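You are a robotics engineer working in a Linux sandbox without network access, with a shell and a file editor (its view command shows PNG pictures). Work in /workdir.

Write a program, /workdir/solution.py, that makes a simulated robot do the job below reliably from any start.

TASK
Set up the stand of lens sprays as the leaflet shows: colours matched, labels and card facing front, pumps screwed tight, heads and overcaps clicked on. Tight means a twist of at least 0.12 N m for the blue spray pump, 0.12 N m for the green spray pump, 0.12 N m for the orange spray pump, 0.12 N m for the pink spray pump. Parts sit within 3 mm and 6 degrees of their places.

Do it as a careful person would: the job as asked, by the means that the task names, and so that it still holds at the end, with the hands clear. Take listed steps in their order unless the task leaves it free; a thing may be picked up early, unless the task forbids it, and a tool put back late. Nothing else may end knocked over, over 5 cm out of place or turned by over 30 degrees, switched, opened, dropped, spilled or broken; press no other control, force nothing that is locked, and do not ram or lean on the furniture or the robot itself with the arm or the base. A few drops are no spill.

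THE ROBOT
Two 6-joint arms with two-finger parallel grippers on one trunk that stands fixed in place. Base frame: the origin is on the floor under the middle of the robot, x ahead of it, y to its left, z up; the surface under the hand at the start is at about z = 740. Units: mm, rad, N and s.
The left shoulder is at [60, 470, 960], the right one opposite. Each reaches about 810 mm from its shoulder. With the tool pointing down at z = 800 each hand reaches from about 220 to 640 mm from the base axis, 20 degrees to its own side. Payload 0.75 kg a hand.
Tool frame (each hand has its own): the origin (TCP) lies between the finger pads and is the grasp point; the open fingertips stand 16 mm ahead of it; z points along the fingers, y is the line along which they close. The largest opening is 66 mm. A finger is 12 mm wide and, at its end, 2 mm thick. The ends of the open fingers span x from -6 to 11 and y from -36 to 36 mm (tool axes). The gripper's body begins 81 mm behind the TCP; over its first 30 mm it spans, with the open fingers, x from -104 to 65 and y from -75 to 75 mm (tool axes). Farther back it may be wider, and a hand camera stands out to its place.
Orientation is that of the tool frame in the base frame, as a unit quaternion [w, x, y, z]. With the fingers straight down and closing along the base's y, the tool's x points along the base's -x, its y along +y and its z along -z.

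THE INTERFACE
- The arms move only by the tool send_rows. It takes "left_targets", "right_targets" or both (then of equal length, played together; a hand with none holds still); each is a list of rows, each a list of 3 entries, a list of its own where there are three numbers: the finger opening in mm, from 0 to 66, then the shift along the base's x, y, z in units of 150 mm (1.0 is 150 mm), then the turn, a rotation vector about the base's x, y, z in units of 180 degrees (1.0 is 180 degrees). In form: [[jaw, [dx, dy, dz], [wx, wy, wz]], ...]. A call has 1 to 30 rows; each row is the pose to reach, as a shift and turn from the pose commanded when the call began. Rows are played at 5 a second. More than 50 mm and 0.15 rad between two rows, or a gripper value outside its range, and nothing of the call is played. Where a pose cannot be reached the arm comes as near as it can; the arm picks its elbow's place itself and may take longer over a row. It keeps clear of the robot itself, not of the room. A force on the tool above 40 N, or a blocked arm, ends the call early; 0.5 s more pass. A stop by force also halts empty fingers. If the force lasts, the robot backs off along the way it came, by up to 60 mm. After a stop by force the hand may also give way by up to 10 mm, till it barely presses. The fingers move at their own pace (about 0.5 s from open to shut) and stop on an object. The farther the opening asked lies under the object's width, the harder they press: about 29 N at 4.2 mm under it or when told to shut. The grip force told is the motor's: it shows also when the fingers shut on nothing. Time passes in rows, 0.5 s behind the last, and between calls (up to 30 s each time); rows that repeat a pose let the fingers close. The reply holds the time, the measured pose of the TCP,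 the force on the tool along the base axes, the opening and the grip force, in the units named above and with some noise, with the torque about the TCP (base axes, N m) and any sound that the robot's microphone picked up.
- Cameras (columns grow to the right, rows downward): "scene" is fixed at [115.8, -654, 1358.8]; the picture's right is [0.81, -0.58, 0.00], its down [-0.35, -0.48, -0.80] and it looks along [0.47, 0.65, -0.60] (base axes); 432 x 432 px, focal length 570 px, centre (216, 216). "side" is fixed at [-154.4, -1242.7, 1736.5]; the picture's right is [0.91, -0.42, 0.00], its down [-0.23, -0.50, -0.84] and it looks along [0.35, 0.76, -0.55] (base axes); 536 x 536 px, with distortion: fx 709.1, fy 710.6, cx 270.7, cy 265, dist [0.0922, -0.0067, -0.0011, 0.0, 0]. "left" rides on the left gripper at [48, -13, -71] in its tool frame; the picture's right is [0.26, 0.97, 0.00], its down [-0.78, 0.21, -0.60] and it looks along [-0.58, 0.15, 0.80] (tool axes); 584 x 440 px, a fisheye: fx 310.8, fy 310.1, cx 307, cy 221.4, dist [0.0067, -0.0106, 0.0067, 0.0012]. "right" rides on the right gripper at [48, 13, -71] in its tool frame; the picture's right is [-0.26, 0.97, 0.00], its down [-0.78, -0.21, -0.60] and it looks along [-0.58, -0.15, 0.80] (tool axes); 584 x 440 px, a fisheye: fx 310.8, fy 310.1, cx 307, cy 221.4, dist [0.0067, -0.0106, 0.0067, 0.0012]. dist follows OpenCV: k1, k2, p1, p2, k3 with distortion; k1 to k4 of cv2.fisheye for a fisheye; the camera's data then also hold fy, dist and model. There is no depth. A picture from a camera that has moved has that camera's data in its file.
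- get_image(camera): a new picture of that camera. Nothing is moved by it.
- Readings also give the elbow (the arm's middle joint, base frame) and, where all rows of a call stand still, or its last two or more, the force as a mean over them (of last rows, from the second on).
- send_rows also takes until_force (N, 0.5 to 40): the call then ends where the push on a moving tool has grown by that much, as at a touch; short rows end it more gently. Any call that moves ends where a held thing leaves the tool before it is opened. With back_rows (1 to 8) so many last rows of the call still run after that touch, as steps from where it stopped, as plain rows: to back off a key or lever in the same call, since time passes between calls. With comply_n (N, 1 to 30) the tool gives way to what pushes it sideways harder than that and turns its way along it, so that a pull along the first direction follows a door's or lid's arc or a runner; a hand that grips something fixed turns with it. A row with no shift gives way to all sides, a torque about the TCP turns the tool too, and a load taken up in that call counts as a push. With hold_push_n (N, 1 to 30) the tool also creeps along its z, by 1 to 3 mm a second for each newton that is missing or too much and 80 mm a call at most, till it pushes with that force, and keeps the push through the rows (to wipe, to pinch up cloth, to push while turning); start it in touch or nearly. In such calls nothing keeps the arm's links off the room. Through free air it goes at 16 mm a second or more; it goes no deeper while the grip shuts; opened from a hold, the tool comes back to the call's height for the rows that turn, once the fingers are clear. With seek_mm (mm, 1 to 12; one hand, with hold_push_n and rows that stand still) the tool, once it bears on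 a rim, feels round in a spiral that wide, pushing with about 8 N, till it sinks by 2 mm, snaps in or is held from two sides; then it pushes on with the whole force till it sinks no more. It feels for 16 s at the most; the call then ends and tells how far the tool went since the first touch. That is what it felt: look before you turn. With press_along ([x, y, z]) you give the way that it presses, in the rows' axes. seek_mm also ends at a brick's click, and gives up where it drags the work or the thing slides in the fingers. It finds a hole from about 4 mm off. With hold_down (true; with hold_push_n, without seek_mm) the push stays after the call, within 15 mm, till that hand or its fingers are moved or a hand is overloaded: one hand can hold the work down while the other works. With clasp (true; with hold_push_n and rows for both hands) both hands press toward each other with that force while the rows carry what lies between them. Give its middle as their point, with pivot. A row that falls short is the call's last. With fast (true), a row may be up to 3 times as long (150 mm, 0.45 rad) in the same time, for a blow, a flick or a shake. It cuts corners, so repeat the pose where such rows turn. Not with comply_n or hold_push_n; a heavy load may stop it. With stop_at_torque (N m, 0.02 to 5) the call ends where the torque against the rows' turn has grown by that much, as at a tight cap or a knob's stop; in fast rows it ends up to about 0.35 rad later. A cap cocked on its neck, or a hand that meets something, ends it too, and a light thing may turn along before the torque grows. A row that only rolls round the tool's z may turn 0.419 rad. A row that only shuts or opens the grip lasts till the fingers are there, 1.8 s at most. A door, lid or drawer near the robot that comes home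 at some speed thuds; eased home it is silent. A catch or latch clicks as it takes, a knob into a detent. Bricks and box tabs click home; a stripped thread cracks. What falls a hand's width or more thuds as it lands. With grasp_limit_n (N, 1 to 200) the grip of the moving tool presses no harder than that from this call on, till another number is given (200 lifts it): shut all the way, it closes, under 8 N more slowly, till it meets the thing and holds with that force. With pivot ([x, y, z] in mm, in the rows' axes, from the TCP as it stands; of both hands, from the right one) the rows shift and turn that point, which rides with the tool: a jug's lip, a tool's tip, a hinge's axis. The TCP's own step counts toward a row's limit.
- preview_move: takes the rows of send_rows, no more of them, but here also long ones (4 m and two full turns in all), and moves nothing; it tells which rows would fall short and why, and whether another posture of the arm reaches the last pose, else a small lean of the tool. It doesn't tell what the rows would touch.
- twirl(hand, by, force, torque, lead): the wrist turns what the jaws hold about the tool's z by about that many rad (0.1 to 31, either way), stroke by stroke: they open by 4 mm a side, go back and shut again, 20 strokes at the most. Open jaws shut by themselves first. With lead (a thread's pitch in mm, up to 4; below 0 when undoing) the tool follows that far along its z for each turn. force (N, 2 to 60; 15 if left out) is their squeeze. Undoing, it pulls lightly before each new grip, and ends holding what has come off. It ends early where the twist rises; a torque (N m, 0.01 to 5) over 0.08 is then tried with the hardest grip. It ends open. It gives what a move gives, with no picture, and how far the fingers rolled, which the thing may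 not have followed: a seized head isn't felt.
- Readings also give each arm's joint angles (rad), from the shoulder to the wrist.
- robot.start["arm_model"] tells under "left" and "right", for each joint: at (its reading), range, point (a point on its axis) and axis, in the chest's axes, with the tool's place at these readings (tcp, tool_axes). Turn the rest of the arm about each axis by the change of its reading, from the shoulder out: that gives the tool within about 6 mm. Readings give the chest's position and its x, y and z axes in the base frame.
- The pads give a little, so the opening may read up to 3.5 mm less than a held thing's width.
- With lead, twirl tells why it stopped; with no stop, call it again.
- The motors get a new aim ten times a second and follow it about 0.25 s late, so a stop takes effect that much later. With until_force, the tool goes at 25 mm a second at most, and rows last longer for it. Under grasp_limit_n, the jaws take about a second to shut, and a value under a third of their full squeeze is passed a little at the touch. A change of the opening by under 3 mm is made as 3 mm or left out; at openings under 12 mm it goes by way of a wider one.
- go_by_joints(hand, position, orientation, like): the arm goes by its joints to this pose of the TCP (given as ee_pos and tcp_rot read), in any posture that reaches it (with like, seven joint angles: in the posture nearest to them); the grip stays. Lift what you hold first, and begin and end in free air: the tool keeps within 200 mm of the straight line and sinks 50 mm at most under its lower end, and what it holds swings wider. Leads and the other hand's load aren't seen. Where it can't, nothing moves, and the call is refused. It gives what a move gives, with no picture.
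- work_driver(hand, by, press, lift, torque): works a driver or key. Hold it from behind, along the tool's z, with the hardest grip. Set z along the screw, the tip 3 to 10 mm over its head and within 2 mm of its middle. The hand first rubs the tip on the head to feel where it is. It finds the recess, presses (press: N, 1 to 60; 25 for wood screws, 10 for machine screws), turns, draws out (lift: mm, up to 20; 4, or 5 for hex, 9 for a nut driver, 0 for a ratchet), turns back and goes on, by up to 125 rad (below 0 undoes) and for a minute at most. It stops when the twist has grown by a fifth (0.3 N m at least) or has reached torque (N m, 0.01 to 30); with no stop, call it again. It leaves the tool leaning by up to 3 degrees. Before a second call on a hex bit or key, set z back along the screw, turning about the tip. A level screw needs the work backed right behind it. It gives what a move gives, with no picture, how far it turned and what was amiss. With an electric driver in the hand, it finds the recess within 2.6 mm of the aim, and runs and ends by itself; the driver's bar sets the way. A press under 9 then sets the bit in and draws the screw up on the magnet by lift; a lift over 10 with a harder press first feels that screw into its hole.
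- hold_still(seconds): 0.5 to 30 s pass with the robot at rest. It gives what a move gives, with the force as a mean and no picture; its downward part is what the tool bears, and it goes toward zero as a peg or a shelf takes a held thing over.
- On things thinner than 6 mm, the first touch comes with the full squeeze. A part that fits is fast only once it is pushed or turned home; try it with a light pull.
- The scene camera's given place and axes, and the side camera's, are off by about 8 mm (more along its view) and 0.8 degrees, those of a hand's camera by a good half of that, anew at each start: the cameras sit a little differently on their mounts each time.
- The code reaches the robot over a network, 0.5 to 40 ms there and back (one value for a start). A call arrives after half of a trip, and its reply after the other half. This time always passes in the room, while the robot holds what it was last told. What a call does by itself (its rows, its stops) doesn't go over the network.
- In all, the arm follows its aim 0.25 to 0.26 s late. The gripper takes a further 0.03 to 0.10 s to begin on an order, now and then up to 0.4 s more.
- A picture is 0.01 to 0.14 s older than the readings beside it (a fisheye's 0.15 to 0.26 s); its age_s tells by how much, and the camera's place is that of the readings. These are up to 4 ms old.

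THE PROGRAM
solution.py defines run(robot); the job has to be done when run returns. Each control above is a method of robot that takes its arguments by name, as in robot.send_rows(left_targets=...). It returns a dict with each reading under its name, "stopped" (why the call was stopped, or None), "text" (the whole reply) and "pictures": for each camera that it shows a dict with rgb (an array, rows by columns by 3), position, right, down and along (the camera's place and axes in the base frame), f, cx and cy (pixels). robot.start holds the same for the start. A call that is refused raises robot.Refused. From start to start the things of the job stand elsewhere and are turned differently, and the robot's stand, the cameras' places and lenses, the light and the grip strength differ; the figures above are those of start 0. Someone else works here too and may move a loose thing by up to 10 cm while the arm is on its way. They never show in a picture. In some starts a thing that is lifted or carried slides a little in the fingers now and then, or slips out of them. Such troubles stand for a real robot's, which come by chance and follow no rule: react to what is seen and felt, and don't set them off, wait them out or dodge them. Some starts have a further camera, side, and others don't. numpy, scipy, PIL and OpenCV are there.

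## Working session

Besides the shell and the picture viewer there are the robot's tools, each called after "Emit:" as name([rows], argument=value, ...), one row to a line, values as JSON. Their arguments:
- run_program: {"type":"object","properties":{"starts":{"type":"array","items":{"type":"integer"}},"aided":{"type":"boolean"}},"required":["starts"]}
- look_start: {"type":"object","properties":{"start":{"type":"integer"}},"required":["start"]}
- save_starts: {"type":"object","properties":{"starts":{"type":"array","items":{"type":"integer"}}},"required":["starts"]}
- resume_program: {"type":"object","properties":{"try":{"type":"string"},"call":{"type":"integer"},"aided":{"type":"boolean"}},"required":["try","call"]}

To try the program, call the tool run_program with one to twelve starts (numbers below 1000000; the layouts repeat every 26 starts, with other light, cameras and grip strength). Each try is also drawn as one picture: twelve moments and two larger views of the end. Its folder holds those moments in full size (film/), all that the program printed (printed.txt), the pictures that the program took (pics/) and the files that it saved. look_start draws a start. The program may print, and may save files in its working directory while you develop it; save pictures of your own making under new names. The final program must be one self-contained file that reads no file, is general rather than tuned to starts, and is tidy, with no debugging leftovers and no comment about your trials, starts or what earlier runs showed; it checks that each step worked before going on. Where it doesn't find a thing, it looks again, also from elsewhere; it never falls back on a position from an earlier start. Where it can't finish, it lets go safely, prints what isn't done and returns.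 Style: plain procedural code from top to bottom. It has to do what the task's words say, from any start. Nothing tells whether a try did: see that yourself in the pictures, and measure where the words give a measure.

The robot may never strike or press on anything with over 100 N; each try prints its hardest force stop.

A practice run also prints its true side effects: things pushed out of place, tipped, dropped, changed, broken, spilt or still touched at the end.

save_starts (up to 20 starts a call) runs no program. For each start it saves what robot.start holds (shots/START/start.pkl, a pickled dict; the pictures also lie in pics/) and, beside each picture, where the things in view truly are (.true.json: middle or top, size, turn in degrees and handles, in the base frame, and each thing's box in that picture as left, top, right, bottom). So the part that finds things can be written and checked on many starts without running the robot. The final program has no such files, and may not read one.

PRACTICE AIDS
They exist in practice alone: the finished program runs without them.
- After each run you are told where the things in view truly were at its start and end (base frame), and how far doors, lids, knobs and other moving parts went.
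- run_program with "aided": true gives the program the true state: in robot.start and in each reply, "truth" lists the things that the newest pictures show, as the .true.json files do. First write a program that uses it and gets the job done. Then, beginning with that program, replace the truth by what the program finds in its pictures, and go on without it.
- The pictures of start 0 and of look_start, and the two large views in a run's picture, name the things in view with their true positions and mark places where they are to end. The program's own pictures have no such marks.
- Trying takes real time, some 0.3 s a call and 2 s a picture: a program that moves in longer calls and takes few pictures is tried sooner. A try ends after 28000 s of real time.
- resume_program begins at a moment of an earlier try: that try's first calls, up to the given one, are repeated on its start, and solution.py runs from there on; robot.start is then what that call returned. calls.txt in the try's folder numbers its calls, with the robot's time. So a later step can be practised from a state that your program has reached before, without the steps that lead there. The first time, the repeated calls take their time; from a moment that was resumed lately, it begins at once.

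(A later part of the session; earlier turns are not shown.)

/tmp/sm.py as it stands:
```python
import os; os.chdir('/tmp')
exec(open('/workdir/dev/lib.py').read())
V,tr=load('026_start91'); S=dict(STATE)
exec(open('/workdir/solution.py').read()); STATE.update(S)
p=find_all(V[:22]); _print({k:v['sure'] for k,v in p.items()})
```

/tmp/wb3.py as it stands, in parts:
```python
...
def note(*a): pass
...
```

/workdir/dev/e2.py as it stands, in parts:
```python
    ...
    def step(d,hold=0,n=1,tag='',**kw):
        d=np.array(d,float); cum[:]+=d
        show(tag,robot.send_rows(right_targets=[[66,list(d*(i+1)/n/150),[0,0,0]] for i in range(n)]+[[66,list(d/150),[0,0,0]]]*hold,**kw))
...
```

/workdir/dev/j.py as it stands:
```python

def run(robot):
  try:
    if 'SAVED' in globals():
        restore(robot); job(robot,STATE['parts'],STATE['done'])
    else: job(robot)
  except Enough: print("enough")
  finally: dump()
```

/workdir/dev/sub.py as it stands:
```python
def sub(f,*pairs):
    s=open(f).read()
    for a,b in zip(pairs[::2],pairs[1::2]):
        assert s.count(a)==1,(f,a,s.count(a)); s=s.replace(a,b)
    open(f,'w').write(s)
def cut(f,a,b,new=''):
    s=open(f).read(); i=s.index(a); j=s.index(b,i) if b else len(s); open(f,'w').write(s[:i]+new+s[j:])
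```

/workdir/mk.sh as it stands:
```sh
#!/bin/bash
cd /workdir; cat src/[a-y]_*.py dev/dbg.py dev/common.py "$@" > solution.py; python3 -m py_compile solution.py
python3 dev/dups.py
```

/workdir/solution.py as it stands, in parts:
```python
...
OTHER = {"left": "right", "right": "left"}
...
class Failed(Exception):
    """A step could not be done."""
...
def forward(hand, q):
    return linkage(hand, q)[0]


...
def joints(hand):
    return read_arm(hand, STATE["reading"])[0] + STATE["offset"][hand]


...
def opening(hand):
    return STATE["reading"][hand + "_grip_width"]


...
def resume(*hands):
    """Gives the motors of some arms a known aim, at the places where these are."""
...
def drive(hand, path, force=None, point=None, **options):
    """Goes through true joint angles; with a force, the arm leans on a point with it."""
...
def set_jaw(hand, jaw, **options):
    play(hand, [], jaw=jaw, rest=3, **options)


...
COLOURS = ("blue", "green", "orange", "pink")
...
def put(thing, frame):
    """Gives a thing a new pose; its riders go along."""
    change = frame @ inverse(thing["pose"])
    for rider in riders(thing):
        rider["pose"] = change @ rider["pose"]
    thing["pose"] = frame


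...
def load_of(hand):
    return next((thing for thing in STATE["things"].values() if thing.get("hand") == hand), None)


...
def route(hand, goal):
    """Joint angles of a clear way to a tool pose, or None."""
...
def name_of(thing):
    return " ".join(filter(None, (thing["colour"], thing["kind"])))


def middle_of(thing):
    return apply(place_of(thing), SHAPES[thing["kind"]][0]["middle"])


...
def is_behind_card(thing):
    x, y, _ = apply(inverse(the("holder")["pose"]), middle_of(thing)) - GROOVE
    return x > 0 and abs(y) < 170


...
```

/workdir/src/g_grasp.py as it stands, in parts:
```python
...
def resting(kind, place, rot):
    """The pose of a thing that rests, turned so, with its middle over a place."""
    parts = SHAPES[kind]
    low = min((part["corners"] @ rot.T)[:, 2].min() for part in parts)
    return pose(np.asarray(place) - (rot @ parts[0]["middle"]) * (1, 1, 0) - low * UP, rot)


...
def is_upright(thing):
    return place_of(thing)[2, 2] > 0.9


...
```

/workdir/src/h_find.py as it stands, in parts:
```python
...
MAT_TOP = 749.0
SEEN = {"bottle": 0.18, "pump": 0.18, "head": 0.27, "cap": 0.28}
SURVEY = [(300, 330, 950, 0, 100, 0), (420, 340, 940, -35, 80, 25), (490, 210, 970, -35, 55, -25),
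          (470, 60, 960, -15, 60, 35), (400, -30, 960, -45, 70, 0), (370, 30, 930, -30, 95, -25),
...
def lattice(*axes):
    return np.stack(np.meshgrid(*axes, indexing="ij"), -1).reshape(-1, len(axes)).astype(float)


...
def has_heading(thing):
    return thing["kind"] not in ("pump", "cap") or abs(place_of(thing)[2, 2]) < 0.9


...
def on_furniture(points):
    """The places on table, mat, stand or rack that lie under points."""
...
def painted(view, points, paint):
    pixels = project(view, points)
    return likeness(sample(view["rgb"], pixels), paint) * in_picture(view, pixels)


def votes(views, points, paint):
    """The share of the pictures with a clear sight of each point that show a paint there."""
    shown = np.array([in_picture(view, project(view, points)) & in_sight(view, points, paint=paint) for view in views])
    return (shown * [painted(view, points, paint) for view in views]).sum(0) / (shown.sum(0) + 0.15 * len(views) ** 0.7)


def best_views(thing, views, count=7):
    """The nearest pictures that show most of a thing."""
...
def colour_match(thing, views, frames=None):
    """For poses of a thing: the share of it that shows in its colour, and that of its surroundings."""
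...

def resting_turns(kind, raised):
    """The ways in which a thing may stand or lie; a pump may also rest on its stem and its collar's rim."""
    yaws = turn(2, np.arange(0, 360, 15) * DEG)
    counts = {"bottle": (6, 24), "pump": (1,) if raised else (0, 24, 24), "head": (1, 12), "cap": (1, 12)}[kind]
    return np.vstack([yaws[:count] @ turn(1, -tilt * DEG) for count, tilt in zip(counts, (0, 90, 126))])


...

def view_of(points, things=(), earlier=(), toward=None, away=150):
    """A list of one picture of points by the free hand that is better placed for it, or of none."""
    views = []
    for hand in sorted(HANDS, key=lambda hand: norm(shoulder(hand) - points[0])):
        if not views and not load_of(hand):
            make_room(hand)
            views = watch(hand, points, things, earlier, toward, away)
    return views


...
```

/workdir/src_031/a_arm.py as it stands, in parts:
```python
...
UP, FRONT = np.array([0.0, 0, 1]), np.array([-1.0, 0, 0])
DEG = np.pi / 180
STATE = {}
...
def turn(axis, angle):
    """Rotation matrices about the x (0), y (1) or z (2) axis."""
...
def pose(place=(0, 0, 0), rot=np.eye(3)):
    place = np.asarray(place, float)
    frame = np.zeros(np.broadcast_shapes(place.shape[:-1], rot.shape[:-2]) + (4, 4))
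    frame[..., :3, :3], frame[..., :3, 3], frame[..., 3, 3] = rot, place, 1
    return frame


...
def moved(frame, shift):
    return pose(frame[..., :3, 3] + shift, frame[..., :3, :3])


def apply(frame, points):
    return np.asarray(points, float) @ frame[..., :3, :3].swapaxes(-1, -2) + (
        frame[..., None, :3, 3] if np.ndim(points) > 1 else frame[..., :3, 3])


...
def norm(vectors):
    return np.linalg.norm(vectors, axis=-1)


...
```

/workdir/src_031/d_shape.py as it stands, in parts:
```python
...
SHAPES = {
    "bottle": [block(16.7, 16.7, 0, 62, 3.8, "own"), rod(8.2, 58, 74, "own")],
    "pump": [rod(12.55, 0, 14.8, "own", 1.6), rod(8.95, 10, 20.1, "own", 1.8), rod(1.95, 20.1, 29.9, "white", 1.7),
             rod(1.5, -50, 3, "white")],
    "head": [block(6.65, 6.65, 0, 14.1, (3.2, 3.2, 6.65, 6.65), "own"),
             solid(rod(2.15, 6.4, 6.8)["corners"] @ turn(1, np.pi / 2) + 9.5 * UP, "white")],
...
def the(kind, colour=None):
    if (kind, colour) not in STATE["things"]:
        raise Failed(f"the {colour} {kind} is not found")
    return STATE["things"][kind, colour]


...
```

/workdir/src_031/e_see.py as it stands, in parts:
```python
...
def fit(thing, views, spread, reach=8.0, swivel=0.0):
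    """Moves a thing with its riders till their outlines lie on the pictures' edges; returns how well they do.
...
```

```bash
cd /workdir/src && python3 - <<'E'
exec(open('/workdir/dev/sub.py').read())
cut('h_find.py','def resting_turns','def view_of','''def resting_turns(kind, raised, handled):
    """The ways in which a thing may stand or lie; one that was handled may have fallen and lean."""
    yaws = turn(2, np.arange(0, 360, 15) * DEG)
    ways = RESTS[kind][:1] if kind == "pump" and raised else RESTS[kind][int(kind == "pump"):None if handled else 2]
    return np.vstack([yaws[:count] @ turn(1, -tilt * DEG) for tilt, count in ways])


def likely_spots(kind, colour, views, height):
    """The middles of the patches on the furniture over which most pictures show a colour at a height."""
    grid = lattice(np.arange(-225, 285, 3.5), np.arange(-330, 325, 3.5), [0])
    behind_leaflet = (grid[:, 0] > 200) & (grid[:, 1] < 65)
    grid = on_furniture(apply(the("mat")["pose"], grid[~behind_leaflet]))
    grid = grid[grid[:, 2] < MAT_TOP + (40 if kind == "bottle" else 70)]
    grid = grid[np.argsort(-sum(painted(view, grid + height * UP, colour) for view in views))[:2500]]
    score, spots = votes(views, grid + height * UP, colour), []
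    while len(spots) < 15 and score.max() > 0.35:
        peak = grid[score.argmax()]
        near = (norm(grid - peak) < 45) & (score > 0.6 * score.max()) & (grid[:, 2] == peak[2])
        blob = connected_components(norm(grid[near, None] - grid[near]) < 6)[1]
        spots.append(grid[near][blob == blob[score[near].argmax()]].mean(0))
        score[norm(grid - peak) < 22] = 0
    return spots


def likely_poses(kind, colour, views, handled):
    """For each way of resting, the poses that match the colours best, with the pictures that show them."""
    tried = [[], [], [], []]
    for spot in likely_spots(kind, colour, views, 17 if handled and kind == "bottle" else 5):
        raised = spot[2] > MAT_TOP + 40
        frames = np.array([pose(spot, rot) if kind == "pump" and raised else resting(kind, spot, rot)
                           for rot in resting_turns(kind, raised, handled)])
        thing = {"kind": kind, "colour": colour, "pose": frames[0]}
        seen = best_views(thing, views, 5)
        shifts = lattice([-2, -1, 0, 1, 2], [-2, -1, 0, 1, 2], [0]) * (5 if kind == "bottle" else 2.5)
        trials = moved(frames[:, None], shifts).reshape(-1, 4, 4)
        inner, outer = colour_match(thing, seen, trials)
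        merit = (inner - 0.6 * outer) * (0.8 if raised != (kind == "pump") else 1)
        if kind == "pump" and not raised and seen:
            tube = apply(trials, lattice([0], [0], np.arange(-45, -4, 5))).reshape(-1, 3)
            merit += 0.6 * inner * np.mean([painted(view, tube, "white") for view in seen], 0).reshape(len(trials), -1).mean(1)
        ways = np.digitize(trials[:, 0 if kind == "head" else 2, 2], (-0.6, 0.6) if kind == "head" else (-0.2, 0.2))
        for way, poses in enumerate(tried):
            own = np.where(np.where(trials[:, 2, 2] > 0.9, 3, ways) == way, merit, -1)
            poses += [(own.max(), trials[own.argmax()], seen)] * int(own.max() > 0.2)
    return [trial[1:] for poses in tried for trial in sorted(poses, key=lambda trial: -trial[0])[:3]]


def judge(thing, views, leaning, doubt):
    """Fits a loose thing to pictures; returns its merit, whether that is enough, and its pose."""
    lying = not is_upright(thing)
    yaw = 0.5 if lying and thing["kind"] == "head" else 0.2 * has_heading(thing)
    edges = fit(thing, views, [4, 4, 4, 0.15, 0.15, yaw] if leaning else [4, 4, 1.5, 0, 0, yaw]) - doubt * lying - 0.1 * leaning
    inner, outer = colour_match(thing, views)[:, 0]
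    STATE["dbg"] = sorted(STATE["dbg"] + [np.array([edges + inner - 0.6 * outer, edges, inner, outer])], key=lambda f: -f[0])[:2]
    return edges + inner - 0.6 * outer, edges > 0.2 and inner > 0.55 and edges + inner > 0.9, thing["pose"]


def find(sought, views):
    """Looks for a loose thing in pictures; tells whether it is found. Pumps and heads mostly stand."""
    kind, colour, handled, found = sought["kind"], sought["colour"], "home" in sought, []
    doubt = {"pump": 0.06 if handled else 0.12, "head": 0.12 if handled else 0.3}.get(kind, 0)
    known = STATE["things"].pop((kind, colour), None) and handled and not sought.get("base")
    STATE["dbg"] = []
    starts = [(sought["pose"], best_views(sought, views, 5))] if known else []
    for frame, seen in starts + likely_poses(kind, colour, views, handled) if views else ():
        thing = {"kind": kind, "colour": colour, "pose": frame}
        found.append(judge(thing, seen, False, doubt))
        if handled and kind == "bottle" and not is_upright(thing):
            for leaning in (False, True, True):
                thing["pose"] = thing["pose"] @ pose(2 * SHAPES[kind][0]["middle"], turn(0, np.pi))
                found.append(judge(thing, seen, leaning, doubt))
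    _, good, frame = max(found, key=lambda trial: trial[0], default=(0, False, None))
    if good:
        STATE["things"][kind, colour] = sought
        sought.update(pose=frame, hand=None, base=None)
    return good


''')
sub('h_find.py','''SURVEY = [''','''# tilts in which a thing may rest, each with the number of headings that differ
RESTS = {"bottle": [(0, 6), (90, 24), (68, 24), (112, 24)], "pump": [(0, 1), (90, 24), (126, 24)],
         "head": [(0, 1), (90, 12)], "cap": [(0, 1), (90, 12)]}
SURVEY = [''')
E
cd /workdir; python3 dev/droptest.py bottle > /tmp/o1 & python3 dev/droptest.py pump > /tmp/o2; wait; cat /tmp/o1 /tmp/o2
```

```text
10 bottle 90  +42/30   +36/30   X44/-150 +45/-150 +41/-150 | +42/30   +43/30   +42/30   +42/30   +40/30  
13 bottle 90  +38/40   .        +54/39   +52/-140 +33/40   | +38/40   +47/40   +49/40   +48/40   +46/40  
17 bottle 90  +48/-28  +47/-28  .        +34/152           | +48/-28  +47/-28  +45/-27  +43/-27          
 2 bottle 90  +55/-144 +54/-144 +39/-145 +54/36   +56/36   | +55/-144 +54/-144 +48/-144 +48/-144 +47/-144
24 bottle 105  +43/-27  X38/-30  X31/-73  X32/1    +51/-28  | +43/-27  +48/-27  +42/-27  +41/-28  +44/-27 
25 bottle 0  +48/-142 +53/163  +43/-15  +33/-95           | +48/-142 +50/177  +47/-171 +43/-167         
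 4 bottle 0  +50/114  +46/-151 +55/124  +57/157  +56/-36  | +50/114  +48/111  +50/116  +52/115  +52/67  
 5 bottle 0  X24/110  +48/156  +41/-160 +43/146  +45/-168 | X24/110  +43/149  +42/176  +34/174  +29/161 
 6 bottle 90  .        +40/130  .        +48/129  +48/129  | .        +41/130  +38/130  +39/130  +41/129 
 8 bottle 71  .        .        +46/14   +33/12   +51/11   | .        .        .        +36/14   +39/14  
 9 bottle 90  +59/-89  +47/-89  .        +45/-89  +47/-89  | +59/-89  +52/-89  +47/-89  +41/-89  +43/-89 
[[ 7 41  5]
 [ 4 48  1]] 377.1208839416504
10 pump 90  +37/78   +31/78   +38/78   +42/78   +34/78   | +37/78   +34/78   +35/78   +37/78   +36/78  
13 pump 126                                               |                                             
17 pump 90  +33/130  X20/124  +34/130  +31/130  .        | +33/130  +38/129  +36/129  +35/130  +33/130 
 2 pump 90  +29/30   +33/30   +37/30   X24/-65  .        | +29/30   +30/30   +32/30   +32/30   +31/30  
24 pump 90  +44/100  +33/100  +39/100  +39/100  +40/101  | +44/100  +38/100  +37/100  +38/100  +38/100 
25 pump 125  +34/-104 X27/-98  X23/-107 +30/-104 +32/-103 | +34/-104 +34/-104 +30/-104 +29/-104 +29/-104
 4 pump 89  +42/-40  +35/-40  +41/-40  X20/-45  .        | +42/-40  +39/-40  +38/-40  +36/-40  +34/-40 
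 5 pump 89  +30/12   +38/11   +32/11   +28/11            | +30/12   +34/12   +33/11   +32/11           
 6 pump 126  +36/68   +26/69   +35/69   +37/68   X24/35   | +36/68   +31/68   +31/69   +32/68   +31/68  
 9 pump 90  +41/33   .        +38/32   .        .        | +41/33   +34/33   +34/33   +36/33   +37/33  
[[ 6 32  6]
 [ 0 44  0]] 71.8133192062378
```

```bash
cd /workdir; cat > dev/fault.py <<'E'
STOP=None; MOST=30; DROPPED=set(); RNG=[]; PICK=[]; NOW=[None,None]; BLIND=[False]; FAULTS={}
def ONLY(parts):
    RNG.append(np.random.default_rng(int(abs(STATE['offset']['left'][0])*1e7)))
    cs=[c for c in COLOURS if not is_behind_card(parts['bottle',c])]
    PICK[:]=[cs[i] for i in RNG[0].permutation(len(cs))[:2]]; note('PICK drop',PICK[0],'fault',PICK[1])
    return list(PICK)
_attempt=attempt
def attempt(step,thing,tries=4):
    def run_step(t):
        NOW[:]=[t,step.__name__]
        try: step(t)
        finally: NOW[0]=None; BLIND[0]=False
    run_step.__name__=step.__name__
    return _attempt(run_step,thing,tries)
def faulty(p,what):
    t=NOW[0]
    if t is None or not PICK or t['colour']==PICK[0] or FAULTS.get((name_of(t),what),0)>=(2 if t['kind']=='card' else 1) or RNG[0].random()>p: return False
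    FAULTS[name_of(t),what]=FAULTS.get((name_of(t),what),0)+1; return True
_look2=look
def look(hand):
    v=_look2(hand); BLIND[0]=faulty(1/20 if NOW[0] and NOW[0]['kind'] in('card','pump') else 1/11,'blind')
    if BLIND[0]:
        import traceback; note('BLIND',[f.name for f in traceback.extract_stack()[-5:-1]])
    return v
_fit=fit
def fit(thing,views,*a,**k):
    b=thing['pose']; q=_fit(thing,views,*a,**k)
    if BLIND[0]: put(thing,b); return 0.05
    return q
_play=play; INSTROKE=[0]
def play(hand,aims,jaw=None,**k):
    _play(hand,aims,jaw,**k)
    if INSTROKE[0] and STATE['jaw'][hand]==0 and len(aims) and faulty(1/14,'stop'):
        resume(hand,OTHER[hand]); raise Failed('fake stop in stroke')
_stroke=stroke
def stroke(hand,pump,grasps,force,*a):
    INSTROKE[0]=force
    try: return _stroke(hand,pump,grasps,force,*a)
    finally: INSTROKE[0]=0
_travel=travel
def travel(hand, goal, jaw=None, pace=34.0):
    load=load_of(hand)
    if load and load['kind'] not in DROPPED and load['kind'] in('bottle','pump') and load['colour']==PICK[0]:
        way=route(hand,goal)
        if way is not None:
            DROPPED.add(load['kind'])
            path=np.vstack([np.linspace(a,b,int(norm(forward(hand,a)[:3,3]-forward(hand,b)[:3,3])/25)+2)[1:] for a,b in zip([joints(hand)]+way,way)])
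            n=max(int(len(path)*RNG[0].uniform(0.1,0.8)),1)
            drive(hand,path[:n],pace=pace)
            set_jaw(hand,opening(hand)+7); note('DROP',name_of(load),middle_of(load))
            set_jaw(hand,0); set_jaw(hand,0); resume(hand,OTHER[hand])
            raise Failed('dropped')
    return _travel(hand,goal,jaw,pace)
E
./mk.sh dev/fault.py dev/j.py; python3 dev/names.py solution.py | head; python3 /tmp/sm.py; python3 /tmp/t3.py bottle 8 24 | grep -A1 " 2 "
```

```text
dups ['call', 'play', 'look', 'fit', 'travel', 'attempt', 'stroke']
unused {'total'} in colour_match
UNDEFINED ['SAVED'] in restore
unused globals ['aided_world', 'run', 'time']
{('bottle', 'blue'): False, ('bottle', 'green'): False, ('bottle', 'orange'): True, ('bottle', 'pink'): True, ('pump', 'blue'): True, ('pump', 'green'): True, ('pump', 'orange'): True, ('pump', 'pink'): True, ('cap', 'blue'): True, ('cap', 'green'): True, ('cap', 'orange'): True, ('cap', 'pink'): True, ('head', 'blue'): True, ('head', 'green'): True, ('head', 'orange'): True, ('head', 'pink'): True}
24 bottle 2 True [ 1. -1.  1.] tilt 105/105 [1.07 0.39 0.89 0.35] [1.07 0.39 0.89 0.35] 3s
    PLAN ([('left', (50.0), [([-22.0, 65.0], '', 0.2), ([-150.0, 50.0], '', 0.2)]), ('left', (50.0), [([30.0, 45.0], '', 0.5), ([-150.0, 45.0], 'F', 3.5)]), ('left', (50.0), [([30.0, 55.0], '', 0.0), ([0.0, 55.0], '', 0.0)])], 0) 1s
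--
8 bottle 2 False [-392.   48. -740.] tilt 0/71 [0.59 0.26 0.41 0.14] [0.58 0.19 0.53 0.23] 2s
```

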